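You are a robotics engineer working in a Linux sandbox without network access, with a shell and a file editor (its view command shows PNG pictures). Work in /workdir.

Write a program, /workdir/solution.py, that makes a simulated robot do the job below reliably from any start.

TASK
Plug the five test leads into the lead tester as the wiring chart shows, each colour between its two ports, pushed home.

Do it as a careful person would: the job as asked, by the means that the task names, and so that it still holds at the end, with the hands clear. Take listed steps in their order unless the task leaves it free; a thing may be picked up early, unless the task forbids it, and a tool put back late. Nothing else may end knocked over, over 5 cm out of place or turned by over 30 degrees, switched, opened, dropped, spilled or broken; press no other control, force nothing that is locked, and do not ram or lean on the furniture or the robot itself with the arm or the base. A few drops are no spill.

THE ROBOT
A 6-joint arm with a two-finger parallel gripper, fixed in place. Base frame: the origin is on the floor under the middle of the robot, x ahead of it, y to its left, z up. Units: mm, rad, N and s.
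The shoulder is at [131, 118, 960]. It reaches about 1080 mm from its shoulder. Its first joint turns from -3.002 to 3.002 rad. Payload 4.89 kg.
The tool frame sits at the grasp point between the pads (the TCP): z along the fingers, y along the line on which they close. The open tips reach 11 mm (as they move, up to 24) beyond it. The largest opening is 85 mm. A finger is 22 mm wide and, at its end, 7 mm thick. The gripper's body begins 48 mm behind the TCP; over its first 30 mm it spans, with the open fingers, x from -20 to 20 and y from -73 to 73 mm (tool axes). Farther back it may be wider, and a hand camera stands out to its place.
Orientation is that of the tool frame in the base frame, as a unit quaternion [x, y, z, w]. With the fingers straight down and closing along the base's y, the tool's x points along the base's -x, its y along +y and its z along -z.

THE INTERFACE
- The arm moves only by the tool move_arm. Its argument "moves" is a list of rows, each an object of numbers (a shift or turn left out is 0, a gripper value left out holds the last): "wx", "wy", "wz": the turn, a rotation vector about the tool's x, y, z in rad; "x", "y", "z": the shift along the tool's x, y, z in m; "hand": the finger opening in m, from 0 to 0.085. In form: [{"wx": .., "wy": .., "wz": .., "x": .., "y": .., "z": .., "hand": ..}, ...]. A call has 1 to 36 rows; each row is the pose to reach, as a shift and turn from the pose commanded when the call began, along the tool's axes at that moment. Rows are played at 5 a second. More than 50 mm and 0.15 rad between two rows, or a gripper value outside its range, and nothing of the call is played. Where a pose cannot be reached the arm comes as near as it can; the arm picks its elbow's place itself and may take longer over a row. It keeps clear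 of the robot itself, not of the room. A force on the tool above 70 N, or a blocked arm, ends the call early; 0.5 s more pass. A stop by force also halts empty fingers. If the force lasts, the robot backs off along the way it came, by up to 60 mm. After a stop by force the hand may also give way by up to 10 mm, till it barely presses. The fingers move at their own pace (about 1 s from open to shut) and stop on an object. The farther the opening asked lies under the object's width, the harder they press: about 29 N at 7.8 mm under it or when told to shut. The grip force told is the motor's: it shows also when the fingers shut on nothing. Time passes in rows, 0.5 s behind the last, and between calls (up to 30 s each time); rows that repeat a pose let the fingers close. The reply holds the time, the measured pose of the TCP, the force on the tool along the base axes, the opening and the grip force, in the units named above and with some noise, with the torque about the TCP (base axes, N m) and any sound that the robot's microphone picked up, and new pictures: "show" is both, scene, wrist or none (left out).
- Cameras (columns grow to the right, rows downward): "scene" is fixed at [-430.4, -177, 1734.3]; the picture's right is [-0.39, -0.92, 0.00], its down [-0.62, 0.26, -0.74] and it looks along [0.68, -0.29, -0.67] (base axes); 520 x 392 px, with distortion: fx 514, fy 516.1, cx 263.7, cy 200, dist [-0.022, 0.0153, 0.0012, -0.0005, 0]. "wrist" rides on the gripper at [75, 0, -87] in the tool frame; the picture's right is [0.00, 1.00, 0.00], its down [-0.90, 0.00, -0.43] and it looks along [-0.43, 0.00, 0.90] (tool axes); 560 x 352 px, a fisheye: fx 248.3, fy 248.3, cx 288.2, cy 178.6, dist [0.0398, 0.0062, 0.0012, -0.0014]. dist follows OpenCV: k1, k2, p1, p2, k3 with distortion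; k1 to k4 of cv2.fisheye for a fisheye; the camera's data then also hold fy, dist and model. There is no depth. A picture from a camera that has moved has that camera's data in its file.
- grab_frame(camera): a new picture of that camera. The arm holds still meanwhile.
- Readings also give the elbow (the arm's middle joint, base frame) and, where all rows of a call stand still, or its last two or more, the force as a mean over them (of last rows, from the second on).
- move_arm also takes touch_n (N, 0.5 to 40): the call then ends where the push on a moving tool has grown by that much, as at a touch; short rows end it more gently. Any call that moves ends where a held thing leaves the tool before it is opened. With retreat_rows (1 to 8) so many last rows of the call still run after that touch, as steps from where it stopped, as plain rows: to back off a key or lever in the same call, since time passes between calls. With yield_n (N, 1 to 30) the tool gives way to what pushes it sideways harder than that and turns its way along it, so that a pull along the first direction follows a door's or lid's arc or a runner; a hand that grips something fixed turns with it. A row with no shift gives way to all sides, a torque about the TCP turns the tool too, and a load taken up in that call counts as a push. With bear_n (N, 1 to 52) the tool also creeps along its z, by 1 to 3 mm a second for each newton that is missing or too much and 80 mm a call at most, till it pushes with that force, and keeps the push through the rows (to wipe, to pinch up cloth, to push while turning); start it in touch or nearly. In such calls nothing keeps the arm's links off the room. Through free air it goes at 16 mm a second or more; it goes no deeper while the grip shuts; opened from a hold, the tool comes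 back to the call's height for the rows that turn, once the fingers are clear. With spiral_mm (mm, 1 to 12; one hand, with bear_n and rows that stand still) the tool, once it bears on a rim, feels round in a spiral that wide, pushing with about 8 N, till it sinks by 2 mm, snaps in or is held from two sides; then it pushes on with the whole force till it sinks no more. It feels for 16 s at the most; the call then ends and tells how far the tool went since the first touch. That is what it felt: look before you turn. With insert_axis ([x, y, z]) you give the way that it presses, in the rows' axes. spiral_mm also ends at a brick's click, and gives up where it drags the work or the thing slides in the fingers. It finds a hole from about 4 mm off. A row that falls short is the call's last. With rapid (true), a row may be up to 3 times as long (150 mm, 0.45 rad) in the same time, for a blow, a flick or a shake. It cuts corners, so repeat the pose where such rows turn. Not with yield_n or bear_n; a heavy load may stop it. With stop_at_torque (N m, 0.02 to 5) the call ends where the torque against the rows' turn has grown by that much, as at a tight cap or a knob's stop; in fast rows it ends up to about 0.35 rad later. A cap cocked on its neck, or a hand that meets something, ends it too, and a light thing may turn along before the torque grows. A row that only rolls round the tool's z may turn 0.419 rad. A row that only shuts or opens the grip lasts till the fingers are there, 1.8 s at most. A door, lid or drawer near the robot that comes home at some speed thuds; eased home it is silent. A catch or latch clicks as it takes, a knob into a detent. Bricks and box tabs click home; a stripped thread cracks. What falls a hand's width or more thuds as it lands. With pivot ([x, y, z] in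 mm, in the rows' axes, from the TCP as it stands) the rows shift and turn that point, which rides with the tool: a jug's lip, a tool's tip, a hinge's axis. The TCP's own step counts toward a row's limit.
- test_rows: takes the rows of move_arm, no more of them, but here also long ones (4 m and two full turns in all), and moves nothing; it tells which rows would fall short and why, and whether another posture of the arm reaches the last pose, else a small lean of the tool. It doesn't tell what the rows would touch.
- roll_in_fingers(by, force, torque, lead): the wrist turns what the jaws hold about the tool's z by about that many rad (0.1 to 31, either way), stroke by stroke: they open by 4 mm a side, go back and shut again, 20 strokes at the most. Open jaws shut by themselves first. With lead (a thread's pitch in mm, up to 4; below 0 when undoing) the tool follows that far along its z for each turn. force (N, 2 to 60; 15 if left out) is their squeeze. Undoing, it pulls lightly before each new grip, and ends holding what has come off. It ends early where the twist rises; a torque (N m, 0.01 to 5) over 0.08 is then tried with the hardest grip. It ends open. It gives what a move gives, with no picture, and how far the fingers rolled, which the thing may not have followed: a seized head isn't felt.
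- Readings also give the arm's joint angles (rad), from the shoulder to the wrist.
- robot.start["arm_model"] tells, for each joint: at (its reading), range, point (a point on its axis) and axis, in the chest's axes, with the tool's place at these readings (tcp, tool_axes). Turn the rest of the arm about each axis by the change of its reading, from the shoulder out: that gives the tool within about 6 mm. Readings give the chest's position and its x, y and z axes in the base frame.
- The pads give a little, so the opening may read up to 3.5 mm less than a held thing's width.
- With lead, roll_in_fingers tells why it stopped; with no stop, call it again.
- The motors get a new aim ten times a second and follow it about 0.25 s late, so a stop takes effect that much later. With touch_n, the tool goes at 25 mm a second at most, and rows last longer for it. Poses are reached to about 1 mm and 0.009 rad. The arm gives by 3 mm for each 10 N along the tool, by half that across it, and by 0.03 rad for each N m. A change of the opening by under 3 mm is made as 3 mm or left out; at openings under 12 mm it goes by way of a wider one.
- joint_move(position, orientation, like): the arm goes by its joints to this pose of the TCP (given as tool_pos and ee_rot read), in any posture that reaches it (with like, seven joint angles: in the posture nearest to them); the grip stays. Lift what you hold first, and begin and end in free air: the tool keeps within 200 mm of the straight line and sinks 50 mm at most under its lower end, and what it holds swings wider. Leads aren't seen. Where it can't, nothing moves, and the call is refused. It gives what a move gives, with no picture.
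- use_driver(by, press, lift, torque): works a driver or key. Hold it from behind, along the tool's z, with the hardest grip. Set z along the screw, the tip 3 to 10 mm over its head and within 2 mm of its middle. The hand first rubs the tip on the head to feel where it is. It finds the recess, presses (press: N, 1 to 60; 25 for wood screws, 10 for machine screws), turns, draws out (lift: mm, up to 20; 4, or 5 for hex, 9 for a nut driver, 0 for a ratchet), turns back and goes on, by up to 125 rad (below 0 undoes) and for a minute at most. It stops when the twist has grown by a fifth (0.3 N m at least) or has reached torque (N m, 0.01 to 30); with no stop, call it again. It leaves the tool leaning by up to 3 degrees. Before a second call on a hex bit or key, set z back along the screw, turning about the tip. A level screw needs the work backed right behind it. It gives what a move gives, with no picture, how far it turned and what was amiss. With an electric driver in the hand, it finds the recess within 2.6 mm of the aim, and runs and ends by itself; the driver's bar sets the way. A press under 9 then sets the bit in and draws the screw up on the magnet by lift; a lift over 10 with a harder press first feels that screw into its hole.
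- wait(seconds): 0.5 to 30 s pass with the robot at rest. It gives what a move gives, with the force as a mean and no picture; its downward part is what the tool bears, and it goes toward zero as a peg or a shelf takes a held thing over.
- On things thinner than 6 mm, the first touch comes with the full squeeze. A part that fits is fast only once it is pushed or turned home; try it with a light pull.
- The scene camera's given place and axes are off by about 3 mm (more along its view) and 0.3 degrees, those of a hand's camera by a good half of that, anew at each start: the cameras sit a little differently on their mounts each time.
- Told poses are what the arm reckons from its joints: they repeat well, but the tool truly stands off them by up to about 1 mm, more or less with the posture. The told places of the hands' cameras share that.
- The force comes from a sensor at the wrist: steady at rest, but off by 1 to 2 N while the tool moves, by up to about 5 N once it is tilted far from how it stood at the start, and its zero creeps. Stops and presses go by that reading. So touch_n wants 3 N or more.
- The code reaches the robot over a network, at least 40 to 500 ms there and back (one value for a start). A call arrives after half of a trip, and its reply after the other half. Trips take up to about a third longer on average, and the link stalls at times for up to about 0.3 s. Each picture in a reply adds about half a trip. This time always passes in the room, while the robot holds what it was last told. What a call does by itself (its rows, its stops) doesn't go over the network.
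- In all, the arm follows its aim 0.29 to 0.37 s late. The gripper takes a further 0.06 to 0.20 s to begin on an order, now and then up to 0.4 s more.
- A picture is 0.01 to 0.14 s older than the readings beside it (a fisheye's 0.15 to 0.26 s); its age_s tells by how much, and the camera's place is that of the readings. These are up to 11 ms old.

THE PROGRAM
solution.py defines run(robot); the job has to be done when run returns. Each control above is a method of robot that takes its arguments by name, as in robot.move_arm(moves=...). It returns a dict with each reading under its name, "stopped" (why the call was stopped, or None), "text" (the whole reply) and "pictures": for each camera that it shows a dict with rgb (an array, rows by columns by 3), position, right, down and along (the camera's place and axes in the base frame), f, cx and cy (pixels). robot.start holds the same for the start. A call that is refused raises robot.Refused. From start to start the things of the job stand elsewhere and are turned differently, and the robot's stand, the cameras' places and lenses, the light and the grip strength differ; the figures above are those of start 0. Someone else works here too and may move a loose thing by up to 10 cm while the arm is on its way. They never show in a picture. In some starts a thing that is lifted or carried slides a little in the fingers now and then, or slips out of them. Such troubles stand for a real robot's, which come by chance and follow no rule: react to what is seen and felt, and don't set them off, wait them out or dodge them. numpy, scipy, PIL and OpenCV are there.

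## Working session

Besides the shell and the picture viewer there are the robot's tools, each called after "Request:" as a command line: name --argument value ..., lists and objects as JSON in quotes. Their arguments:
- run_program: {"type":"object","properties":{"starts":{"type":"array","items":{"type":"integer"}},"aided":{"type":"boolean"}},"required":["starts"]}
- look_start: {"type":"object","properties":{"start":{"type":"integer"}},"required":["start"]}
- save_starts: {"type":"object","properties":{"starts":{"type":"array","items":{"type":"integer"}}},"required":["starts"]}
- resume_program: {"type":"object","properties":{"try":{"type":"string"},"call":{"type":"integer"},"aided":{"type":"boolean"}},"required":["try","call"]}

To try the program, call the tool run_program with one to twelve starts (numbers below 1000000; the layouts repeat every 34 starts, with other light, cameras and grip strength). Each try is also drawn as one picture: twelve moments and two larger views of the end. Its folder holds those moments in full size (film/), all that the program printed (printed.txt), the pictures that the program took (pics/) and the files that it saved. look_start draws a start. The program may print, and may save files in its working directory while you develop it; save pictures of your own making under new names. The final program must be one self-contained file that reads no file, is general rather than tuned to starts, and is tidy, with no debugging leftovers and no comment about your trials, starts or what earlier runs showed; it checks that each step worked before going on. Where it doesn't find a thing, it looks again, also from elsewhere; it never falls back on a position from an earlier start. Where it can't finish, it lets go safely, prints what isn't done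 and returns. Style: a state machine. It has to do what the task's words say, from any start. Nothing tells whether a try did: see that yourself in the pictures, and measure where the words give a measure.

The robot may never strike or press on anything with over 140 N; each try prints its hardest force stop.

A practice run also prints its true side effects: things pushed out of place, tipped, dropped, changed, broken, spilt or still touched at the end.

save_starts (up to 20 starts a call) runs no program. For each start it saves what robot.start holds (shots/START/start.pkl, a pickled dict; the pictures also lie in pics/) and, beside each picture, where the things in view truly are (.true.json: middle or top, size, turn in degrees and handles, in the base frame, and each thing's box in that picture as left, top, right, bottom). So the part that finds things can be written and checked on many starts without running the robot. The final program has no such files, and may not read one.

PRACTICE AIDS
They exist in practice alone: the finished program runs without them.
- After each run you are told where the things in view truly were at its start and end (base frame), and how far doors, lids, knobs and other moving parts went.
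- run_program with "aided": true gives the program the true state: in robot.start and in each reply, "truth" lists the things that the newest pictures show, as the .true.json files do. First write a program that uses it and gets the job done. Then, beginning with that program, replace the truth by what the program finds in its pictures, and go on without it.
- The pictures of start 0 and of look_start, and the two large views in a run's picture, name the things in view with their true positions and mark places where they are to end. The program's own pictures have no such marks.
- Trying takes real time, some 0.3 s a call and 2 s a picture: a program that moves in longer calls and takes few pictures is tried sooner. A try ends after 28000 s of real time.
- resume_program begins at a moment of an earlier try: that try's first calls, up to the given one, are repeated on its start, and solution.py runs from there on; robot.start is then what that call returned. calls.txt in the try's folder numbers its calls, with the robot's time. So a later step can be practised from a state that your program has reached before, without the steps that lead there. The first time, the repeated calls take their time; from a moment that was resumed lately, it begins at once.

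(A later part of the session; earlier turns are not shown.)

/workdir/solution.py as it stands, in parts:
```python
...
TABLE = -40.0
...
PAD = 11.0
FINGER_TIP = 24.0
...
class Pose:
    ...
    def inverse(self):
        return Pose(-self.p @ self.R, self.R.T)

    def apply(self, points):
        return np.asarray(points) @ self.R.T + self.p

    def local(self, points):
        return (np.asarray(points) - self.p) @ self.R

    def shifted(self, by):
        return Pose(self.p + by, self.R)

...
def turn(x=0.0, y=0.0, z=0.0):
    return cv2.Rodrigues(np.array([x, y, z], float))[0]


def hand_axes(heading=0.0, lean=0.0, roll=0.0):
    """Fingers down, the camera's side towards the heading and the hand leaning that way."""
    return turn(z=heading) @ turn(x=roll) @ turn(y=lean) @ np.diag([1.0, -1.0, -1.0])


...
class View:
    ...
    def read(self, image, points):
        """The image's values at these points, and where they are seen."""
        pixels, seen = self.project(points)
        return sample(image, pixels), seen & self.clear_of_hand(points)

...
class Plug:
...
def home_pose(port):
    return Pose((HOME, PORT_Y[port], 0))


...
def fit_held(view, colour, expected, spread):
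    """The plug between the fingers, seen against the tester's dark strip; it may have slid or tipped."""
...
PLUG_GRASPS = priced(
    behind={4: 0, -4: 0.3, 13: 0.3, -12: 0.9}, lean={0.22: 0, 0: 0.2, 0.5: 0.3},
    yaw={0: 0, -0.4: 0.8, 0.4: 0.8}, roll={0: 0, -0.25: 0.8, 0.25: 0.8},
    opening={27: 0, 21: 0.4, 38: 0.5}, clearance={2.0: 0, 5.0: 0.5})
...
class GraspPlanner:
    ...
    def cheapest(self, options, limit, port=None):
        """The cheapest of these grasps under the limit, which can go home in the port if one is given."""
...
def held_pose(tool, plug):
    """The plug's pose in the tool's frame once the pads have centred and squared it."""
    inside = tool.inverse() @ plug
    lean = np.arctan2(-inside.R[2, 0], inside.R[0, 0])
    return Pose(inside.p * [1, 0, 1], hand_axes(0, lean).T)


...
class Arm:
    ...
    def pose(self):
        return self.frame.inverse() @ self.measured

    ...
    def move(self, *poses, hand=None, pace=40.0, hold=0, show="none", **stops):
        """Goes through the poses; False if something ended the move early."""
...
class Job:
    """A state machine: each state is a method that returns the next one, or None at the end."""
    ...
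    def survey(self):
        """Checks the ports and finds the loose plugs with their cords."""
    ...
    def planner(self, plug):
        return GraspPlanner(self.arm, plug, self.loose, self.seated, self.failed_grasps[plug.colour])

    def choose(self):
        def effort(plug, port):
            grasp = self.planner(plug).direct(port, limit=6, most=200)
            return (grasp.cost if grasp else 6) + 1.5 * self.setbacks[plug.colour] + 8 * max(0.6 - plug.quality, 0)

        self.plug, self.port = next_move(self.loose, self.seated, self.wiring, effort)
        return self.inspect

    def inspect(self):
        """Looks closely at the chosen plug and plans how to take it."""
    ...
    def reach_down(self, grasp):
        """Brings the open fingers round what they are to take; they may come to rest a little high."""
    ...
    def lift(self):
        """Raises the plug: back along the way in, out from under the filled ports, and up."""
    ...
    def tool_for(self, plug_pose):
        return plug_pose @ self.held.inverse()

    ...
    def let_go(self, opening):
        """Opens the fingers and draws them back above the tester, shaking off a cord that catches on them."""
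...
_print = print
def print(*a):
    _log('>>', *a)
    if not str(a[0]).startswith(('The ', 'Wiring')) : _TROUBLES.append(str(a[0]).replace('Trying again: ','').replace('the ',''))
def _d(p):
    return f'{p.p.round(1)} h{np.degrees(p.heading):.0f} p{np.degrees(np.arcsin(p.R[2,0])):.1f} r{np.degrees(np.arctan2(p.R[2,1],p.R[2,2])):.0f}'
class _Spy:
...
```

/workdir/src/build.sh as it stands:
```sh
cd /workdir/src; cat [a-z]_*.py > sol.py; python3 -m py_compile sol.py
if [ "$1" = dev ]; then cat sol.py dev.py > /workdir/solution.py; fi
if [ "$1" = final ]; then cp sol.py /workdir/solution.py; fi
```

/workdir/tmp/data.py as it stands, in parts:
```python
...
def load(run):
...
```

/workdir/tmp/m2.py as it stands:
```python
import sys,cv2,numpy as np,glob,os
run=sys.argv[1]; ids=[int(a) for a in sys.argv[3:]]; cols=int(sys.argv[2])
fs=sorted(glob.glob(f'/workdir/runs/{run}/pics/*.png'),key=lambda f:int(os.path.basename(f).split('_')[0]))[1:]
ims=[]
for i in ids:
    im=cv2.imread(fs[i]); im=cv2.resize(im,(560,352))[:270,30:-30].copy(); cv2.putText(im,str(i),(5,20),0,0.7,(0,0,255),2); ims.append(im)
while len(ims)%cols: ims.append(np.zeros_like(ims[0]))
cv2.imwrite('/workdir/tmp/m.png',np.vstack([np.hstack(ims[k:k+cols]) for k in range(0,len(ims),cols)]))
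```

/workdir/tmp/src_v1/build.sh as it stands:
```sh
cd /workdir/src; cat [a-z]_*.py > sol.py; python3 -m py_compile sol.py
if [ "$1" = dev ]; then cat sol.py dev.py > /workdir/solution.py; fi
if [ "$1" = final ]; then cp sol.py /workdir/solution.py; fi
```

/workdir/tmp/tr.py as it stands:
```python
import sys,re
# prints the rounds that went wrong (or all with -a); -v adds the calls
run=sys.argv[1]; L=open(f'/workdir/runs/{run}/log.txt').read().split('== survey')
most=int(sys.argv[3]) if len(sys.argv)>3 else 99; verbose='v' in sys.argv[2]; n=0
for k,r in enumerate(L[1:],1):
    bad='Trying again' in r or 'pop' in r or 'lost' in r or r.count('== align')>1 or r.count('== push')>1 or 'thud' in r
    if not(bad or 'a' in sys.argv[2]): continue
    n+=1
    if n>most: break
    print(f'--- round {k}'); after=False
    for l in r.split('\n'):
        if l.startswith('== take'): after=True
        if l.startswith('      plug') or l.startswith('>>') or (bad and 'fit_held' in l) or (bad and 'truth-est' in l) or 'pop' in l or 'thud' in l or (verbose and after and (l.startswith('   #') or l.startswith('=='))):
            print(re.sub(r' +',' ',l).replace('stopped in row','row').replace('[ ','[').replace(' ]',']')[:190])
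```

```bash
cd /workdir/tmp; python3 tr.py 011_start3 a 60 | grep -v "^---" | cut -c1-170 | head -110
```

```text
 plug blue >2 q0.77 [65.5 -219.9 -34.] h5 p-0.6 r-2 | cost 0.0 direct True behind 7.5 open 27 entry None tool [78.2 -218.5 -11.7] h4 p-13.2 r-1 PIC 9
>> The blue plug is in port 2.
 plug yellow >1 q0.82 [28.2 -81.9 -33.8] h21 p-1.3 r0 | cost 0.0 direct True behind 7.5 open 27 entry None tool [40.2 -77.3 -12.] h21 p-13.9 r0 PIC 16
>> The yellow plug is in port 1.
 plug green >4 q0.83 [33.4 44.2 -33.5] h-29 p-0.3 r3 | cost 0.0 direct True behind 7.5 open 27 entry None tool [44. 37.6 -11.7] h-29 p-12.9 r1 PIC 23
>> The green plug is in port 4.
 plug green >E q0.83 [27.9 0.9 -33.6] h-36 p-0.5 r2 | cost 1.2 direct True behind 10.5 open 23 entry None tool [42.8 -10.7 -11.3] h-36 p-20.5 r1 PIC 30
>> The green plug is in port E.
 plug yellow >B q0.62 [35.9 -164.7 -30.6] h52 p-1.0 r70 | cost 2.9 direct False behind 13 open 27 entry [-7. 12.] tool [47.3 -149.8 -9.8] h27 p-13.5 r-7 PIC 37
>> Trying again: the yellow plug was laid down to be taken afresh
 plug black >5 q0.69 [68.7 221. -34.8] h-28 p0.9 r2 | cost 0.0 direct True behind 7.5 open 27 entry None tool [79.4 215. -11.9] h-27 p-11.7 r1 PIC 43
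>> The black plug is in port 5.
 plug red >A q0.62 [78. 101.1 -32.6] h-45 p0.3 r5 | cost 1.7 direct True behind 7.5 open 27 entry [18. -11.] tool [83.3 94.5 -12.6] h-45 p-2.5 r3 PIC 50
>> The red plug is in port A.
 plug red >3 q0.83 [93.9 132.8 -33.1] h-28 p0.3 r2 | cost 0.0 direct True behind 7.5 open 27 entry None tool [104.5 126.9 -11.9] h-27 p-12.3 r1 PIC 57
>> The red plug is in port 3.
 plug black >C q0.69 [104.4 193.1 -33.5] h-63 p1.9 r-0 | cost 0.0 direct True behind 7.5 open 27 entry None tool [109.7 183. -12.3] h-63 p-10.7 r-0 PIC 64
>> The black plug is in port C.
 plug blue >D q0.86 [67.6 -267.6 -33.] h19 p-0.6 r-1 | cost 0.0 direct True behind 7.5 open 27 entry None tool [79.3 -263.3 -11.9] h19 p-13.2 r-0 PIC 71
>> The blue plug is in port D.
>> Trying again: the yellow plug is not where it was seen
 plug yellow >B q0.00 [58.3 -192.2 -31.1] h126 p-1.3 r56 | cost 5.9 direct False behind 153 open 17 entry None tool [76.5 -65. 4.7] h-45 p0.0 r0 PIC 90
>> Trying again: the fingers shut on something else
 plug yellow >B q0.00 [56.6 -191.4 -33.2] h136 p-6.1 r-10 | cost 6.1 direct False behind 53 open 17 entry [-10. 18.] tool [58.8 -151.2 -9.5] h27 p-14.3 r0 PIC 99
>> Trying again: the fingers shut on something else
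 plug yellow >B q0.00 [66.8 -192.3 -31.8] h125 p-1.1 r53 | cost 3.1 direct False behind 83 open 17 entry None tool [82.6 -128.3 8.9] h83 p-14.3 r0 PIC 108
>> Trying again: the yellow plug was laid down to be taken afresh
>> Trying again: no way to take the yellow plug
>> Trying again: no way to take the yellow plug
 plug yellow >B q0.00 [65. -190.7 -35.] h101 p30.4 r-88 | cost 5.4 direct False behind 68 open 17 entry None tool [89.7 -144.6 14.1] h55 p-13.9 r15 PIC 135
>> Trying again: the plug was caught or slipped on its way up
 plug yellow >B q0.00 [63.7 -185.9 -29.7] h146 p-17.6 r65 | cost 5.7 direct False behind 53 open 17 entry [-10. 18.] tool [67.5 -147.1 -8.] h25 p-14.3 r0 PIC 144
 #276 t777.0 [79.9 -142. 87.1] F [-0.6 0.5 -1.] w 44.7 0.1 heard: pop 
>> Trying again: the fingers shut on something else
>> Port 2 has lost its plug.
 plug blue >2 q0.50 [55.5 -171.5 -27.5] h38 p15.3 r-54 | cost 2.6 direct False behind 83 open 17 entry None tool [115.8 -121.3 2.7] h75 p0.0 r0 PIC 153
>> Trying again: the blue plug was laid down to be taken afresh
 plug blue >2 q0.83 [204.9 77.3 -33.6] h35 p-0.0 r-1 | cost 0.0 direct True behind 7.5 open 27 entry None tool [215. 84.5 -12.] h35 p-12.6 r-1 PIC 159
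>> The blue plug is in port 2.
 plug yellow >B q0.77 [75.1 -190.4 -25.] h82 p33.2 r30 | cost 3.3 direct False behind -12 open 27 entry None tool [77.6 -205.1 -9.7] h103 p14.2 r7 PIC 166
>> Trying again: the yellow plug was laid down to be taken afresh
 plug yellow >B q0.72 [91.3 -186.1 -26.5] h28 p22.2 r50 | cost 2.6 direct False behind 53 open 13 entry None tool [111.7 -150.5 3.2] h-62 p0.0 r0 PIC 172
>> Trying again: the yellow plug was laid down to be taken afresh
 plug yellow >B q0.72 [144.8 -225.7 -32.7] h59 p-0.3 r88 | cost 0.0 direct False behind 4 open 27 entry None tool [149.1 -217.9 -11.8] h59 p-12.9 r-1 PIC 178
>> Trying again: the yellow plug was laid down to be taken afresh
 plug yellow >B q0.78 [188.2 -201.1 -32.8] h72 p-1.2 r-89 | cost 0.0 direct False behind 4 open 27 entry None tool [191.3 -192.5 -11.8] h72 p-13.8 r1 PIC 184
>> Trying again: the yellow plug was laid down to be taken afresh
 plug yellow >B q0.83 [114.2 -207. -30.1] h-12 p0.0 r-64 | cost 0.3 direct False behind -4 open 27 entry None tool [114.2 -209.5 -9.9] h-10 p-12.5 r7 PIC 190
>> Trying again: the yellow plug was laid down to be taken afresh
 plug yellow >B q0.71 [148.9 -205.4 -30.4] h4 p-1.2 r-73 | cost 0.6 direct False behind -4 open 27 entry None tool [150.1 -207.7 -9.7] h6 p-13.7 r7 PIC 196
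>> Trying again: the yellow plug was laid down to be taken afresh
 plug yellow >B q0.76 [120.9 -194.2 -29.1] h-9 p7.6 r-50 | cost 1.3 direct False behind -4 open 27 entry [0. 0.] tool [118.2 -196. -10.8] h-9 p-4.9 r7 PIC 202
>> Trying again: the yellow plug was laid down to be taken afresh
 plug yellow >B q0.70 [155.9 -180.4 -30.4] h22 p-1.3 r-67 | cost 0.8 direct False behind -4 open 27 entry None tool [153.4 -183.8 -11.4] h22 p-1.3 r7 PIC 208
>> Trying again: the yellow plug was laid down to be taken afresh
 plug yellow >B q0.77 [123. -194.2 -28.7] h-5 p-1.3 r-57 | cost 2.3 direct False behind 53 open 17 entry None tool [144.3 -174.2 3.2] h-43 p0.0 r0 PIC 214
>> Trying again: the yellow plug was laid down to be taken afresh
 plug yellow >B q0.73 [149.8 -215.3 -29.7] h25 p-1.0 r-65 | cost 1.9 direct False behind 4 open 27 entry None tool [158.9 -213.8 -9.8] h26 p-13.5 r7 PIC 220
>> Trying again: the yellow plug was laid down to be taken afresh
 plug yellow >B q0.74 [177.6 -174.8 -29.9] h48 p-0.9 r-61 | cost 0.7 direct False behind -4 open 27 entry None tool [180. -175.8 -9.8] h50 p-13.4 r7 PIC 226
>> Trying again: the yellow plug was laid down to be taken afresh
 plug yellow >B q0.78 [191.2 -190.2 -29.7] h45 p-0.9 r-58 | cost 1.6 direct False behind 4 open 27 entry None tool [199.1 -185.6 -9.8] h47 p-13.4 r7 PIC 232
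>> Trying again: the yellow plug was laid down to be taken afresh
 plug yellow >B q0.80 [178.1 -174.9 -29.8] h45 p-1.1 r-56 | cost 2.4 direct False behind 68 open 17 entry None tool [165. -146.2 4.7] h-11 p0.0 r0 PIC 238
>> Trying again: the yellow plug was laid down to be taken afresh
 plug yellow >B q0.79 [200.8 -206.2 -30.3] h61 p-1.0 r-67 | cost 1.0 direct False behind -4 open 27 entry None tool [203.5 -206.5 -9.8] h62 p-13.5 r7 PIC 244
>> Trying again: the yellow plug was laid down to be taken afresh
 plug yellow >B q0.76 [183.8 -199.8 -29.4] h54 p-1.1 r-59 | cost 1.8 direct False behind -4 open 27 entry None tool [183.4 -204.1 -11.5] h54 p-1.1 r7 PIC 256
>> Trying again: the yellow plug was laid down to be taken afresh
 plug yellow >B q0.74 [61.2 -208.9 -30.6] h-35 p-0.1 r-67 | cost 0.6 direct False behind 4 open 27 entry None tool [66.9 -216. -9.8] h-34 p-12.6 r7 PIC 262
>> Trying again: the yellow plug was laid down to be taken afresh
 plug yellow >B q0.80 [116.6 -218.8 -30.] h6 p-1.2 r-60 | cost 1.4 direct False behind -4 open 27 entry None tool [113.2 -221.4 -11.4] h6 p-1.2 r7 PIC 268
>> Trying again: the yellow plug was laid down to be taken afresh
 plug yellow >B q0.76 [162.5 -204.3 -30.4] h30 p-1.5 r-63 | cost 3.2 direct False behind -4 open 27 entry None tool [164.8 -205.9 -9.7] h32 p-14.0 r7 PIC 274
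>> Trying again: the yellow plug was laid down to be taken afresh
 plug yellow >B q0.76 [188.4 -193.2 -30.] h47 p-1.2 r-60 | cost 3.0 direct False behind 68 open 17 entry None tool [174.6 -167.3 2.6] h1 p0.0 r0 PIC 280
>> Trying again: the yellow plug was laid down to be taken afresh
 plug yellow >B q0.77 [239.5 -186. -30.6] h63 p-1.2 r-75 | cost 0.3 direct False behind -4 open 27 entry None tool [242.2 -186.2 -9.7] h65 p-13.7 r7 PIC 286
>> Trying again: the yellow plug was laid down to be taken afresh
 plug yellow >B q0.79 [225.7 -180.1 -31.2] h55 p-1.2 r-74 | cost 1.1 direct False behind -4 open 27 entry None tool [228.5 -180.6 -9.7] h56 p-13.7 r7 PIC 292
>> Trying again: the yellow plug was laid down to be taken afresh
 plug yellow >B q0.77 [191.2 -197.4 -30.2] h41 p-1.6 r-63 | cost 3.5 direct False behind 113 open 17 entry None tool [146.2 -143.2 0.3] h-50 p0.0 r0 PIC 298
>> Trying again: the yellow plug was laid down to be taken afresh
 plug yellow >B q0.72 [217.3 -196.8 -30.3] h60 p-1.6 r-65 | cost 1.7 direct False behind -4 open 27 entry None tool [217.5 -201. -11.4] h60 p-1.6 r7 PIC 304
>> Trying again: the yellow plug was laid down to be taken afresh
 plug yellow >B q0.72 [206.2 -182.5 -29.9] h60 p-0.8 r-64 | cost 2.9 direct False behind 4 open 21 entry None tool [212.6 -176.2 -10.1] h61 p-13.3 r7 PIC 310
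>> Trying again: the yellow plug was laid down to be taken afresh
>> Not done: yellow to B
```

```bash
cd /workdir/tmp; python3 m2.py 011_start3 3 184 190 208 220 244 268; awk '/PIC 184$/,/PIC 187/' ../runs/011_start3/log.txt | cut -c1-150 | head -40;  awk '/PIC 220$/,/PIC 223/' ../runs/011_start3/log.txt | cut -c1-150 | head -40
```

```text
      plug yellow >B q0.78 [ 188.2 -201.1  -32.8] h72 p-1.2 r-89 | cost 0.0 direct False behind 4 open 27 entry None tool [ 191.3 -192.5  -11.8] h72 p
== take (call 357)
   #358 t1025.5 [ 195.8 -179.7   43.6] F [-0.6  1.1 -1. ] w 27.5 0.0  
   #359 t1029.3 [ 191.4 -192.4  -11.9] F [ 0.2  0.8 -0.3] w 27.5 0.1  
   #360 t1031.0 [ 191.6 -192.4  -11.5] F [0.6 0.6 0.9] w 11.9 43.8  
   #361 t1033.8 [ 193.3 -186.8   22.3] F [ 0.1  1.2 -1.6] w 11.9 43.8  
== park (call 361)
   #362 t1038.7 [ 229.5 -206.7   18.3] F [-1.4  1.9  0.9] w 11.9 44.0  
   #363 t1040.7 [ 229.4 -206.6   -4. ] F [-1.6  1.   1.2] w 11.9 43.5  
   #364 t1042.0 [ 229.5 -207.6   -4.1] F [-0.4  0.8  1. ] w 26.7 0.0  
   #365 t1047.4 [ 240.8 -248.4   86.7] F [-0.5  0.6  0.9] w 26.7 0.0  
>> Trying again: the yellow plug was laid down to be taken afresh
== survey (call 365)
   #366 t1050.2 [  84.8 -135.2  150.6] F [-0.   0.3 -0.8] w 85.3 0.0 PIC 185 
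   #367 t1052.4 [175.3  -0.4 159.2] F [ 0.3  1.1 -0.7] w 85.3 0.0 PIC 186 
   #368 t1054.6 [ 85.2 150.5 149.4] F [ 0.   0.9 -0.6] w 85.3 0.1 PIC 187 
      plug yellow >B q0.73 [ 149.8 -215.3  -29.7] h25 p-1.0 r-65 | cost 1.9 direct False behind 4 open 27 entry None tool [ 158.9 -213.8   -9.8] h26 p
== take (call 447)
   #448 t1265.1 [ 174.6 -214.3   48.2] F [-0.2  0.5 -0.4] w 27.3 0.0  
   #449 t1269.1 [ 158.5 -213.9   -9.8] F [ 0.   1.3 -0.8] w 27.3 0.0  
   #450 t1270.9 [ 158.5 -213.9  -10. ] F [-0.   1.  -0.3] w 11.9 43.6  
   #451 t1273.7 [ 164.6 -214.2   23.6] F [ 0.   1.2 -1. ] w 11.9 44.2  
== park (call 451)
   #452 t1278.0 [ 165.2 -164.    18.5] F [-0.7  2.3 -0.4] w 11.9 44.0  
   #453 t1280.0 [ 165.2 -163.8   -3.4] F [-0.5  2.4  0.2] w 11.9 43.8  
   #454 t1281.6 [ 165.3 -163.9   -3.4] F [-0.5  2.5  0.4] w 26.7 0.0  
   #455 t1286.9 [ 175.9 -122.7   86.7] F [-1.2  2.1 -0.9] w 26.7 0.0  
>> Trying again: the yellow plug was laid down to be taken afresh
== survey (call 455)
   #456 t1289.7 [  85.2 -135.4  150.3] F [ 0.5  1.1 -0.8] w 85.3 0.0 PIC 221 
   #457 t1291.9 [174.9  -0.5 160.2] F [ 0.4  1.2 -0.5] w 85.3 0.0 PIC 222 
   #458 t1294.2 [ 84.8 149.7 150. ] F [ 0.2  1.  -0.9] w 85.3 0.0 PIC 223 
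```

View /workdir/tmp/m.png

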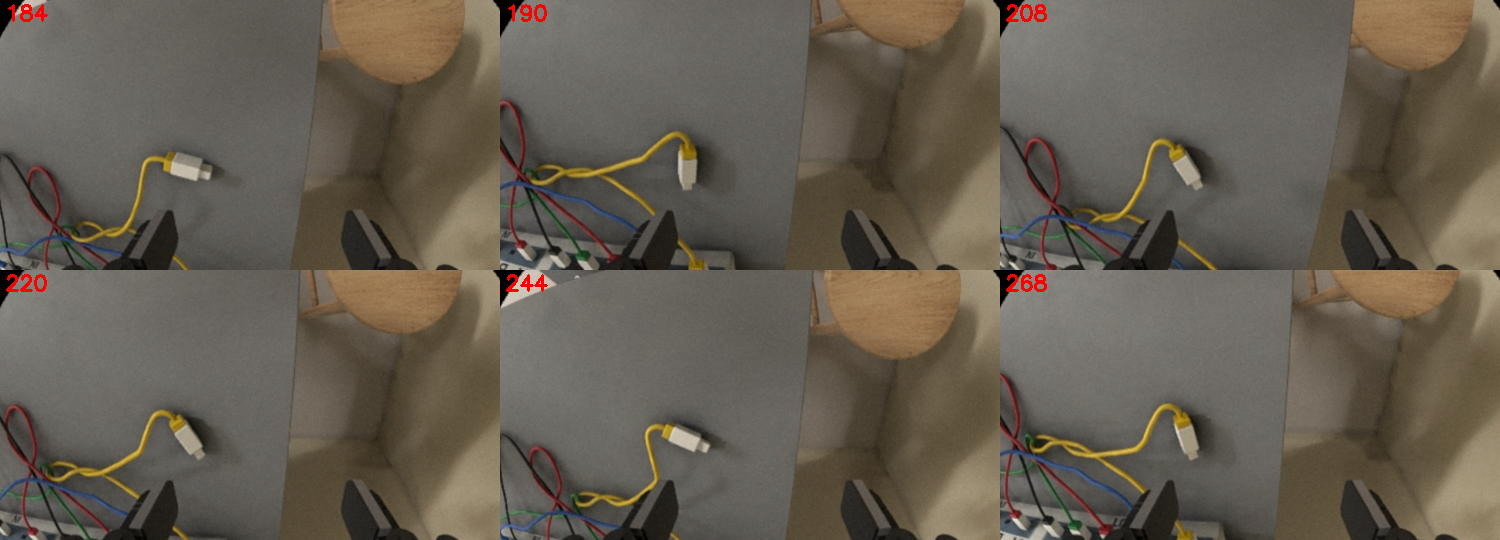

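```bash
cd /workdir/tmp; python3 - <<'E'
from data import *
v=load('011_start3'); q=v.replies[187]; print(repr(q['frame'][0].tolist()), repr(q['frame'][1].tolist()))
open('frame3.txt','w').write(repr((q['frame'][0].tolist(), q['frame'][1].tolist())))
E
cat > exp1.py <<'E'

def run(robot):
    spy = _Spy(robot); job = Job(spy); spy.job = job; arm = job.arm
    arm.frame = Pose(*FRAME)
    job.wiring = dict(yellow=(0, 6), blue=(1, 8), red=(2, 5), green=(3, 9), black=(4, 7))
    job.filled = {p: Plug(c, home_pose(p), 1.0) for c, ps in job.wiring.items() for p in ps if p != 6}
    job.read_ports = lambda views: None
    job.needs_pressing = lambda t: False
    def look():
        job.survey(); job.choose(); job.setbacks.clear(); job.inspect()
        _print('  now', f'q{job.plug.quality:.2f}', _d(job.plug.pose), 'PIC', spy.k)
    def grab():
        job.grasp = job.planner(job.plug).cheapest(PLUG_GRASPS, 25)
        job.reach_down(job.grasp); arm.move(hand=0, hold=1)
        job.held = held_pose(arm.pose, job.plug.pose); job.lift(); _print('  width', arm.width)
    def lay(x, y, h, roll=0):
        tool = job.tool_for(Pose((x, y, TABLE + 9), turn(z=h) @ turn(x=roll)))
        outline = [(x, side * y, z) for x in (-PAD, PAD) for side in (-1, 1) for y, z in ((22, FINGER_TIP), (47, -17), (72, -60))]
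        tool.p[2] += max(TABLE + 4 - tool.apply(outline)[:, 2].min(), 1)
        arm.move(tool.shifted([0, 0, 40]), pace=20, touch_n=7); arm.move(tool, touch_n=5, pace=4); job.let_go(27)
    def air(*poses):
        for x, y, z, h, r in poses:
            ok = arm.move(job.tool_for(Pose((x, y, z), turn(z=h) @ turn(x=r))), pace=20, touch_n=7)
            if not ok: _print('  stopped', arm.reply['stopped'], arm.force)
    look()
    for name, act in [
        ('roll +1.5 in air', lambda: (air((170, -150, 70, 0, 0), (170, -150, 70, 0, 1.5), (170, -150, 70, 0, 0)), lay(170, -190, 0))),
        ('roll -1.5 in air', lambda: (air((170, -150, 70, 0, 0), (170, -150, 70, 0, -1.5), (170, -150, 70, 0, 0)), lay(170, -190, 0))),
        ('heading 2', lambda: lay(170, -200, 2.0)),
        ('heading -1.5', lambda: lay(170, -190, -1.5)),
        ('far front, nose out', lambda: (air((200, -120, 20, 2, 0)), lay(250, -80, 2.6))),
        ('letter side', lambda: (air((200, -40, 40, 0, 0), (180, 60, 40, 0, 0)), lay(170, 70, 0))),
        ('letter side -1.5', lambda: lay(180, 80, -1.5)),
        ]:
        _print(name); grab(); act(); look()
E
cd /workdir/src; sh build.sh dev; (echo "FRAME = $(cat ../tmp/frame3.txt)"; cat ../tmp/exp1.py) >> ../solution.py
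```

```text
[375.15271483788433, -630.5236512214823, 777.2134722166344] [[-0.0009877974683212955, -0.9999994321970546, 0.0003998271251541542], [0.9999994970709875, -0.0009877279909568364, 0.00017392868797797635], [-0.00017353366877765909, 0.00039999873038717857, 0.9999999049435362]]
```

Request:
resume_program --try "011_start3" --call 365 --aided true

```text
start 3: the program crashed; ended at 1305 s after 89 calls; force stops 0; side effects: none; picture: runs/012_start3/film.png
truly, at the start (base frame, mm): yellow test lead middle [420.0, -479.0, 744.0]; yellow lead plug middle [485.0, -568.0, 746.0], turned -160.0 degrees; yellow lead plug middle [457.0, -604.0, 746.0], turned -159.0 degrees; blue test lead middle [609.0, -445.0, 743.0]; blue lead plug middle [641.0, -563.0, 746.0], turned -176.0 degrees; blue lead plug middle [595.0, -566.0, 746.0], turned -176.0 degrees; red test lead middle [316.0, -441.0, 757.0]; red lead plug middle [271.0, -548.0, 747.0], turned 41.0 degrees; red lead plug middle [234.0, -531.0, 747.0], turned -121.0 degrees; green test lead middle [365.0, -492.0, 743.0]; green lead plug middle [372.0, -613.0, 746.0], turned 179.0 degrees; green lead plug middle [330.0, -608.0, 746.0], turned 173.0 degrees; black test lead middle [189.0, -447.0, 743.0]; black lead plug middle [154.0, -564.0, 746.0], turned 153.0 degrees; black lead plug middle [113.0, -542.0, 746.0], turned 153.0 degrees; red lock tub middle [10.0, -452.0, 751.0], turned 180.0 degrees
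truly, at the end (base frame, mm): yellow test lead middle [496.0, -555.0, 765.0]; yellow lead plug middle [536.0, -603.0, 753.0], turned -91.0 degrees; yellow lead plug middle [583.0, -621.0, 778.0], turned -179.0 degrees; blue test lead middle [381.0, -551.0, 777.0]; blue lead plug middle [211.0, -622.0, 780.0], turned 179.0 degrees; blue lead plug middle [539.0, -623.0, 780.0], turned -180.0 degrees; red test lead middle [407.0, -524.0, 761.0]; red lead plug middle [343.0, -623.0, 780.0], turned 180.0 degrees; red lead plug middle [494.0, -622.0, 780.0], turned -177.0 degrees; green test lead middle [333.0, -563.0, 760.0]; green lead plug middle [168.0, -622.0, 780.0], turned 177.0 degrees; green lead plug middle [451.0, -622.0, 780.0], turned -180.0 degrees; black test lead middle [339.0, -510.0, 759.0]; black lead plug middle [407.0, -622.0, 780.0], turned -180.0 degrees; black lead plug middle [255.0, -623.0, 780.0], turned 180.0 degrees; wiring chart middle [432.0, -857.0, 873.0], turned -176.0 degrees
  now q0.83 [ 114.2 -207.3  -30.1] h-12 p-1.2 r-65 PIC 6
roll +1.5 in air
  width 11.9
  now q0.73 [ 167.1 -189.1  -30.4] h12 p-2.2 r-40 PIC 12
roll -1.5 in air
  width 11.9
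  stopped stopped in row 12: the arm was blocked (forearm on something outside); the commanded pose is now the measured one [-1.3  3.1 -0.6]
  now q0.78 [ 166.5 -188.7  -30.1] h11 p-1.7 r-43 PIC 18
heading 2
  width 11.9
  now q0.74 [ 171.5 -200.7  -27.3] h71 p21.6 r-60 PIC 24
heading -1.5
  width 11.9
  now q0.54 [  46.9 -170.3  -30.3] h-68 p19.0 r-11 PIC 30
far front, nose out
  width 0.0
  now q0.48 [  29.1 -161.1  -26. ] h-86 p33.6 r-11 PIC 36
letter side
Traceback (most recent call last):
  File "solution.py", line 1540, in run
    _print(name); grab(); act(); look()
                  ~~~~^^
  File "solution.py", line 1519, in grab
    job.reach_down(job.grasp); arm.move(hand=0, hold=1)
    ~~~~~~~~~~~~~~^^^^^^^^^^^
  File "solution.py", line 1252, in reach_down
    first = grasp.hover if grasp.entry is None else grasp.hover.shifted(grasp.entry)
                           ^^^^^^^^^^^
AttributeError: 'NoneType' object has no attribute 'entry'
```

```bash
cd /workdir/tmp; python3 - <<'E'
s=open('exp1.py').read()
s=s[:s.index("    look()\n    for name")]
s+='''
    def rolled(phi, behind=7.5, opening=23, lean=0.05):
        p = job.plug.pose; r = job.plug.roll; phi = np.copysign(np.radians(phi), r)
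        axes = hand_axes(p.heading, lean, phi); point = p.apply([behind, 0, 0])
        half = 7.4 * np.cos(r - phi) + 5.6 * abs(np.sin(r - phi))
        low = -np.sign(axes[2, 1])
        aside = -low * max(opening / 2 - half - 2, 0)
        tool = Pose(point + axes @ [0, aside, -FINGER_TIP], axes)
        lowest = tool.apply([(x, low * (opening / 2 + 7), FINGER_TIP) for x in (-PAD, PAD)])[:, 2].min()
        beyond = (lowest - TABLE) / -axes[2, 2]
        tool = tool.shifted(axes[:, 2] * beyond)
        arm.move(tool.shifted(-60 * axes[:, 2]), tool.shifted(-25 * axes[:, 2]), hand=opening, hold=2)
        ok = arm.move(tool.shifted(3 * axes[:, 2]), touch_n=4, pace=2)
        got = beyond + tool.local(arm.pose.p)[2]; f = arm.force
        arm.move(hand=0, hold=1); w1 = arm.width
        job.held = held_pose(arm.pose, p)
        arm.move(arm.pose.shifted([0, 0, 25]), pace=5, hold=1)
        v = arm.look(job.tool_for(Pose((170, -190, 10))))
        fit = fit_held(v, 'yellow', arm.pose @ job.held, np.array([4, 2, 4, 0.02, 0.2, 0.02]))
        _print(f'  roll {np.degrees(r):.0f} phi {np.degrees(phi):.0f} planned {beyond:.1f} got {got:.1f} touch {not ok} F {f} width {w1} {arm.width} q {fit.quality:.2f} held', _d(arm.pose.inverse() @ fit.pose @ Pose(R=np.diag([1., -1, -1]))), 'PIC', spy.k)
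    look()
    for phi in (30, 37, 25, 42, 30):
        rolled(phi)
        if arm.width > 13:
            lay(170, -190, 0, -1.0)
        elif arm.width > 8: lay(170, -190, 0, 1.0)
        else: job.let_go(27)
        look()
'''
open('exp2.py','w').write(s)
E
cd /workdir/src; sh build.sh dev; (echo "FRAME = $(cat ../tmp/frame3.txt)"; cat ../tmp/exp2.py) >> ../solution.py
```

```text
(no output)
```

Request:
resume_program --try "011_start3" --call 365

```text
start 3: the program ran to its end; ended at 1239 s after 75 calls; force stops 0; side effects: none; picture: runs/013_start3/film.png
truly, at the start (base frame, mm): yellow test lead middle [420.0, -479.0, 744.0]; yellow lead plug middle [485.0, -568.0, 746.0], turned -160.0 degrees; yellow lead plug middle [457.0, -604.0, 746.0], turned -159.0 degrees; blue test lead middle [609.0, -445.0, 743.0]; blue lead plug middle [641.0, -563.0, 746.0], turned -176.0 degrees; blue lead plug middle [595.0, -566.0, 746.0], turned -176.0 degrees; red test lead middle [316.0, -441.0, 757.0]; red lead plug middle [271.0, -548.0, 747.0], turned 41.0 degrees; red lead plug middle [234.0, -531.0, 747.0], turned -121.0 degrees; green test lead middle [365.0, -492.0, 743.0]; green lead plug middle [372.0, -613.0, 746.0], turned 179.0 degrees; green lead plug middle [330.0, -608.0, 746.0], turned 173.0 degrees; black test lead middle [189.0, -447.0, 743.0]; black lead plug middle [154.0, -564.0, 746.0], turned 153.0 degrees; black lead plug middle [113.0, -542.0, 746.0], turned 153.0 degrees; red lock tub middle [10.0, -452.0, 751.0], turned 180.0 degrees
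truly, at the end (base frame, mm): yellow test lead middle [504.0, -517.0, 760.0]; yellow lead plug middle [568.0, -467.0, 750.0], turned 17.0 degrees; yellow lead plug middle [582.0, -621.0, 780.0], turned -177.0 degrees; blue test lead middle [383.0, -550.0, 777.0]; blue lead plug middle [211.0, -622.0, 780.0], turned 179.0 degrees; blue lead plug middle [539.0, -623.0, 780.0], turned -180.0 degrees; red test lead middle [407.0, -524.0, 762.0]; red lead plug middle [343.0, -623.0, 780.0], turned 180.0 degrees; red lead plug middle [494.0, -622.0, 780.0], turned -177.0 degrees; green test lead middle [334.0, -561.0, 763.0]; green lead plug middle [168.0, -622.0, 780.0], turned 178.0 degrees; green lead plug middle [451.0, -622.0, 780.0], turned -180.0 degrees; black test lead middle [339.0, -510.0, 759.0]; black lead plug middle [407.0, -622.0, 780.0], turned -180.0 degrees; black lead plug middle [255.0, -623.0, 780.0], turned 180.0 degrees; wiring chart middle [432.0, -857.0, 873.0], turned -176.0 degrees
  now q0.81 [ 114.1 -207.2  -30.4] h-12 p-1.4 r-65 PIC 6
  roll -65 phi -30 planned -0.3 got -5.5 touch True F [-0.3  2.3  0.9] width 0.0 0.0 q 0.13 held [-8.   0.5 30.4] h-0 p-0.5 r0 PIC 7
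  now q0.77 [ 107.6 -211.5  -30.5] h-15 p-0.8 r-74 PIC 13
  roll -74 phi -37 planned -2.6 got -8.6 touch True F [-0.2  2.3  1.8] width 0.0 0.0 q 0.14 held [-5.6  0.7 35.4] h0 p-1.7 r0 PIC 14
  now q0.76 [ 104.2 -211.4  -30.9] h-16 p-0.8 r-76 PIC 20
  roll -76 phi -25 planned 1.0 got -0.6 touch True F [ 0.3  1.3 -0.1] width 13.3 12.5 q 0.25 held [-8.  -0.9 27.3] h-0 p-1.4 r0 PIC 21
  now q0.78 [ 164.7 -194.6  -29.7] h17 p-1.3 r-56 PIC 27
  roll -56 phi -42 planned -2.7 got -8.4 touch True F [0.1 1.9 0.2] width 0.0 0.0 q 0.18 held [-5.   1.  34.1] h-0 p-4.4 r0 PIC 28
  now q0.71 [ 147.3 -210.1  -30.8] h8 p-0.8 r-77 PIC 34
  roll -77 phi -30 planned -0.6 got -1.7 touch True F [-0.3  2.  -0.4] width 13.3 12.5 q 0.25 held [-6.  -1.  26.7] h-1 p-3.5 r0 PIC 35
  now q0.79 [ 165.3 -193.4  -30. ] h16 p-1.3 r-56 PIC 41
```

```bash
cd /workdir/tmp; python3 - <<'E'
s=open('exp1.py').read()
s=s[:s.index("    look()\n    for name")]
s=s.replace("job.grasp = job.planner(job.plug).cheapest(PLUG_GRASPS, 25)","job.grasp = job.planner(job.plug).cheapest(PLUG_GRASPS, 60)")
s+='''
    look()
    for yaw, h, z in ((1.2, 0, 60), (1.2, 0.6, 60), (2.0, 0, 60), (1.2, 0, 20), (0.0, 0.9, 20), (1.2, 0, 60), (2.0, 0, 60)):
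        r = job.plug.roll
        grab()
        s = -np.sign(r)
        _print(f'yaw {yaw} h {h} z {z} sign {s}')
        air((170, -170, z, 0, 0), (170, -170, z, -s * yaw, s), (170, -170, z, -s * h, s))
        lay(170, -180, -s * h, s)
        look()
'''
open('exp3.py','w').write(s)
E
cd /workdir/src; sh build.sh dev; (echo "FRAME = $(cat ../tmp/frame3.txt)"; cat ../tmp/exp3.py) >> ../solution.py
```

```text
(no output)
```

Request:
resume_program --try "011_start3" --call 365

```text
start 3: the program ran to its end; ended at 1405 s after 158 calls; force stops 1, the hardest at 70 N; side effects: none; picture: runs/014_start3/film.png
truly, at the start (base frame, mm): yellow test lead middle [420.0, -479.0, 744.0]; yellow lead plug middle [485.0, -568.0, 746.0], turned -160.0 degrees; yellow lead plug middle [457.0, -604.0, 746.0], turned -159.0 degrees; blue test lead middle [609.0, -445.0, 743.0]; blue lead plug middle [641.0, -563.0, 746.0], turned -176.0 degrees; blue lead plug middle [595.0, -566.0, 746.0], turned -176.0 degrees; red test lead middle [316.0, -441.0, 757.0]; red lead plug middle [271.0, -548.0, 747.0], turned 41.0 degrees; red lead plug middle [234.0, -531.0, 747.0], turned -121.0 degrees; green test lead middle [365.0, -492.0, 743.0]; green lead plug middle [372.0, -613.0, 746.0], turned 179.0 degrees; green lead plug middle [330.0, -608.0, 746.0], turned 173.0 degrees; black test lead middle [189.0, -447.0, 743.0]; black lead plug middle [154.0, -564.0, 746.0], turned 153.0 degrees; black lead plug middle [113.0, -542.0, 746.0], turned 153.0 degrees; red lock tub middle [10.0, -452.0, 751.0], turned 180.0 degrees
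truly, at the end (base frame, mm): yellow test lead middle [499.0, -535.0, 761.0]; yellow lead plug middle [562.0, -519.0, 749.0], turned -18.0 degrees; yellow lead plug middle [582.0, -621.0, 780.0], turned -177.0 degrees; blue test lead middle [384.0, -550.0, 776.0]; blue lead plug middle [211.0, -622.0, 780.0], turned 179.0 degrees; blue lead plug middle [539.0, -623.0, 780.0], turned -180.0 degrees; red test lead middle [407.0, -524.0, 761.0]; red lead plug middle [343.0, -623.0, 780.0], turned 180.0 degrees; red lead plug middle [494.0, -622.0, 780.0], turned -177.0 degrees; green test lead middle [333.0, -565.0, 760.0]; green lead plug middle [168.0, -622.0, 780.0], turned 178.0 degrees; green lead plug middle [451.0, -622.0, 780.0], turned -180.0 degrees; black test lead middle [339.0, -510.0, 759.0]; black lead plug middle [407.0, -622.0, 780.0], turned -180.0 degrees; black lead plug middle [255.0, -623.0, 780.0], turned 180.0 degrees; wiring chart middle [432.0, -857.0, 873.0], turned -176.0 degrees
  now q0.81 [ 114.2 -207.2  -30.4] h-12 p-1.2 r-65 PIC 6
  width 11.9
yaw 1.2 h 0 z 60 sign 1.0
  stopped None [-0.3  0.9 -0.7]
  now q0.78 [ 163.9 -183.6  -30.2] h9 p-1.0 r-41 PIC 12
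  width 11.9
yaw 1.2 h 0.6 z 60 sign 1.0
  stopped None [ 0.2  0.8 -0.2]
  now q0.64 [  79.2 -191.6  -30.9] h-44 p-0.8 r-41 PIC 18
  width 0.0
yaw 2.0 h 0 z 60 sign 1.0
  stopped None [ 0.2  0.6 -0.3]
  now q0.65 [  87.6 -186.6  -31.3] h-43 p0.3 r-23 PIC 24
  width 0.0
yaw 1.2 h 0 z 20 sign 1.0
  stopped None [0.8 0.1 0.2]
  now q0.75 [  93.7 -189.9  -30.2] h-27 p-0.6 r-37 PIC 30
  width 0.0
yaw 0.0 h 0.9 z 20 sign 1.0
  stopped None [0.9 0.2 0.3]
  now q0.69 [  99.7 -187.7  -31. ] h-28 p-1.2 r-36 PIC 36
  width 0.0
yaw 1.2 h 0 z 60 sign 1.0
  stopped None [ 0.7  0.3 -0.2]
  stopped None [ 0.8  0.7 -0.6]
  now q0.72 [ 106.4 -185.4  -31.2] h-28 p0.3 r-24 PIC 42
  width 0.0
yaw 2.0 h 0 z 60 sign 1.0
  stopped None [ 0.5  0.9 -0.9]
  now q0.75 [ 113.1 -187.1  -31.3] h-18 p-0.4 r-33 PIC 48
```

```bash
cd /workdir/tmp; grep -v "PIC\|^>>" ../runs/014_start3/log.txt | cut -c1-150 | sed -n 1,62p; python3 m2.py 014_start3 3 11 12 17 18 23 24
```

```text
   #7 t1065.3 [ 127.3 -219.5   47.8] F [-0.4  0.4  0.1] w 26.7 0.1  
   #8 t1069.1 [ 114.  -210.5   -9.6] F [-0.2  1.1 -0.5] w 26.7 0.1  
   #9 t1070.9 [ 114.  -210.5   -9.6] F [ 0.2  0.8 -0.1] w 11.9 44.1  
   #10 t1073.7 [ 119.3 -214.5   24.6] F [ 0.2  0.6 -0.7] w 11.9 43.7  
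   #11 t1077.9 [ 170.  -170.    80.9] F [-0.4  0.9 -1.6] w 11.9 44.0  
   #12 t1081.1 [ 155.5 -175.2   71.7] F [-0.3  0.9 -0.7] w 11.9 43.6  out of reach, approached as far as the arm can: row 12 (row  
   #13 t1083.7 [ 170.2 -188.    72.3] F [-0.5  0.6  0.7] w 11.9 43.0  
   #14 t1085.9 [ 170.4 -198.    36.7] F [-0.5  0.4  0.9] w 11.9 43.7  
   #15 t1088.9 [ 170.2 -197.9   -3.1] F [-0.9  0.6  0.7] w 11.9 43.7  
   #16 t1090.5 [ 170.3 -197.9   -3.2] F [-0.7  0.6  0.5] w 26.7 0.1  
   #17 t1095.8 [ 181.1 -238.8   87.1] F [0.1 1.3 0.2] w 26.7 0.1  
   #24 t1113.8 [ 169.8 -192.    47.4] F [-0.1  0.3 -0.7] w 0.0 28.6  
   #25 t1117.0 [ 169.2 -187.7    5.7] F [-0.4  1.4  0.1] w 0.0 28.6  
   #26 t1118.8 [ 169.2 -187.7    5.7] F [-0.4  1.2  0.2] w 26.7 0.1  
   #27 t1120.5 [ 168.5 -185.7  -11. ] F [0.1 0.8 0.1] w 26.7 0.1  
   #28 t1122.3 [ 168.5 -185.7  -11.1] F [-0.1  0.6 -0.1] w 11.9 43.6  
   #29 t1125.1 [ 168.7 -188.7   23.4] F [-0.7  1.3 -0.8] w 11.9 44.0  
   #30 t1128.2 [ 173.6 -169.8   78.7] F [-1.3  1.3 -2.1] w 11.9 44.0  
   #31 t1131.5 [ 156.7 -179.1   70.3] F [ 0.1  1.3 -1.2] w 11.9 43.9  
   #32 t1132.5 [ 158.1 -178.8   70.5] F [ 0.2  0.8 -0.2] w 11.9 43.9  out of reach, approached as far as the arm can: row 1 (row 1 
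   #33 t1133.4 [ 160.5 -179.1   66.4] F [ 0.5  1.6 -0. ] w 11.9 43.7  out of reach, approached as far as the arm can: row 1 (row 1 
   #34 t1134.8 [ 162.5 -179.6   58.6] F [ 0.1  0.4 -0.1] w 11.9 44.0  out of reach, approached as far as the arm can: row 3 (row 3 
   #35 t1136.4 [ 162.4 -179.5   58.6] F [ 0.1 -0.   0.1] w 27.5 0.1  
   #36 t1137.3 [ 162.3 -179.5   59.5] F [ 0.5 -0.4  0.1] w 27.5 0.0  out of reach, approached as far as the arm can: row 1 (row 1 
   #37 t1139.0 [ 161.2 -179.4   60.9] F [0.1 0.2 0.2] w 45.5 0.0  out of reach, approached as far as the arm can: row 1 (row 1 
   #38 t1140.0 [ 160.6 -179.1   61.9] F [ 0.3  0.1 -0.5] w 45.5 0.1  out of reach, approached as far as the arm can: row 1 (row 1 
   #39 t1140.9 [ 160.3 -179.9   63.2] F [ 0.9  0.2 -0.2] w 45.5 0.1  out of reach, approached as far as the arm can: row 1 (row 1 
   #40 t1141.9 [ 159.2 -179.7   63.9] F [ 0.2  0.2 -0.1] w 45.5 0.1  out of reach, approached as far as the arm can: row 1 (row 1 
   #47 t1161.4 [  76.6 -209.2   46.8] F [-0.1  0.6 -0.5] w 0.0 34.3  
   #48 t1164.8 [  79.  -197.9    5. ] F [ 0.6 -0.  -0.9] w 0.0 33.8  
   #49 t1166.5 [  79.  -197.8    5. ] F [ 0.5 -0.4 -1. ] w 26.7 0.0  
   #50 t1168.4 [  80.9 -196.8   -7.7] F [-0.1  0.8 -0.7] w 26.7 0.0  stopped in row 5: TOUCH; the commanded pose now li
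   #51 t1169.4 [  80.1 -196.5   -6.7] F [ 0.   1.5 -0. ] w 26.7 0.3  
   #52 t1171.3 [  78.5 -196.9   -2.4] F [-1.2 -2.4  8.8] w 0.0 35.6  stopped in row 2: the force on the tool passed its
   #53 t1174.3 [  76.7 -206.4   32.1] F [ 0.   0.9 -0.4] w 0.0 35.5  
   #54 t1179.7 [ 173.  -170.8   88.4] F [-0.6  1.1 -1.2] w 0.0 35.1  
   #55 t1183.9 [ 146.8 -162.9   74.9] F [ 0.2  1.3 -0.7] w 0.0 35.2  
   #56 t1186.3 [ 159.6 -176.6   75.4] F [ 0.2  0.6 -0.3] w 0.0 35.1  out of reach, approached as far as the arm can: row 8 (row 8 
   #57 t1187.2 [ 162.2 -176.3   72.5] F [ 0.3  0.6 -0.5] w 0.0 35.3  out of reach, approached as far as the arm can: row 1 (row 1 
   #58 t1188.4 [ 163.5 -176.4   68.3] F [ 1.   0.6 -0.5] w 0.0 35.4  out of reach, approached as far as the arm can: row 2 (row 2 
   #59 t1190.2 [ 163.6 -176.4   68.4] F [ 1.   0.6 -0.3] w 26.7 0.0  
   #60 t1191.2 [ 163.8 -176.5   69.5] F [ 0.7  0.6 -0.6] w 26.7 0.1  out of reach, approached as far as the arm can: row 1 (row 1 
   #61 t1192.8 [ 163.3 -176.4   69.7] F [ 0.6  1.3 -0.3] w 44.7 0.1  out of reach, approached as far as the arm can: row 1 (row 1 
   #62 t1193.8 [ 162.3 -176.8   70.7] F [-0.2  0.5 -1.1] w 44.7 0.1  out of reach, approached as far as the arm can: row 1 (row 1 
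   #63 t1194.7 [ 161.7 -176.3   71.5] F [ 0.5  1.  -1.3] w 44.7 0.0  out of reach, approached as far as the arm can: row 1 (row 1 
   #64 t1195.7 [ 161.8 -176.9   71.6] F [ 0.3  0.8 -1. ] w 44.7 0.0  out of reach, approached as far as the arm can: row 1 (row 1 
   #71 t1215.2 [ 106.1 -199.6   46.2] F [-0.4  0.7 -0.1] w 0.0 34.3  
   #72 t1218.5 [  99.1 -191.6    5.6] F [-0.7  0.6 -0.3] w 0.0 34.6  
   #73 t1220.1 [  99.1 -191.6    5.6] F [-0.5  0.5 -0.1] w 26.7 0.1  
   #74 t1221.5 [  98.3 -191.3    1.5] F [-0.2  0.8  0.4] w 26.7 0.5  stopped in row 4: TOUCH; the commanded pose now li
   #75 t1223.2 [  97.9 -192.3    3.7] F [-0.5 -0.8  2.7] w 0.0 34.0  
   #76 t1224.4 [  98.2 -196.6   12.2] F [-0.4  0.7 -0.2] w 0.0 34.7  stopped in row 4: the held thing left the tool; th
   #77 t1229.0 [ 181.6 -170.4   55.2] F [-0.4  0.1 -0.2] w 0.0 35.0  
   #78 t1232.2 [ 151.3 -188.7   40. ] F [0.8 0.1 0.2] w 0.0 35.4  out of reach, approached as far as the arm can: row 12 (row  
   #79 t1234.8 [ 181.8 -198.7   39.3] F [0.  0.7 1.5] w 0.0 35.2  
   #80 t1236.0 [ 182.1 -209.1   36.7] F [0.5 0.4 1.2] w 0.0 35.2  
   #81 t1238.7 [ 182.3 -208.8   -3.2] F [0.7 0.3 1.1] w 0.0 34.7  
   #82 t1240.5 [ 182.4 -208.8   -3.2] F [0.6 0.5 1.3] w 26.7 0.1  
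   #83 t1245.8 [ 192.9 -250.    86.9] F [0.  0.3 0.6] w 26.7 0.1  
   #90 t1264.5 [  98.5 -189.6   47.3] F [-0.1  0.6 -0.5] w 0.0 35.5  
   #91 t1267.9 [  99.3 -188.1    5.7] F [-0.4  1.6 -1.4] w 0.0 34.8  
   #92 t1269.6 [  99.2 -188.3    5.7] F [-0.3  1.5 -1.1] w 26.7 0.0  
```

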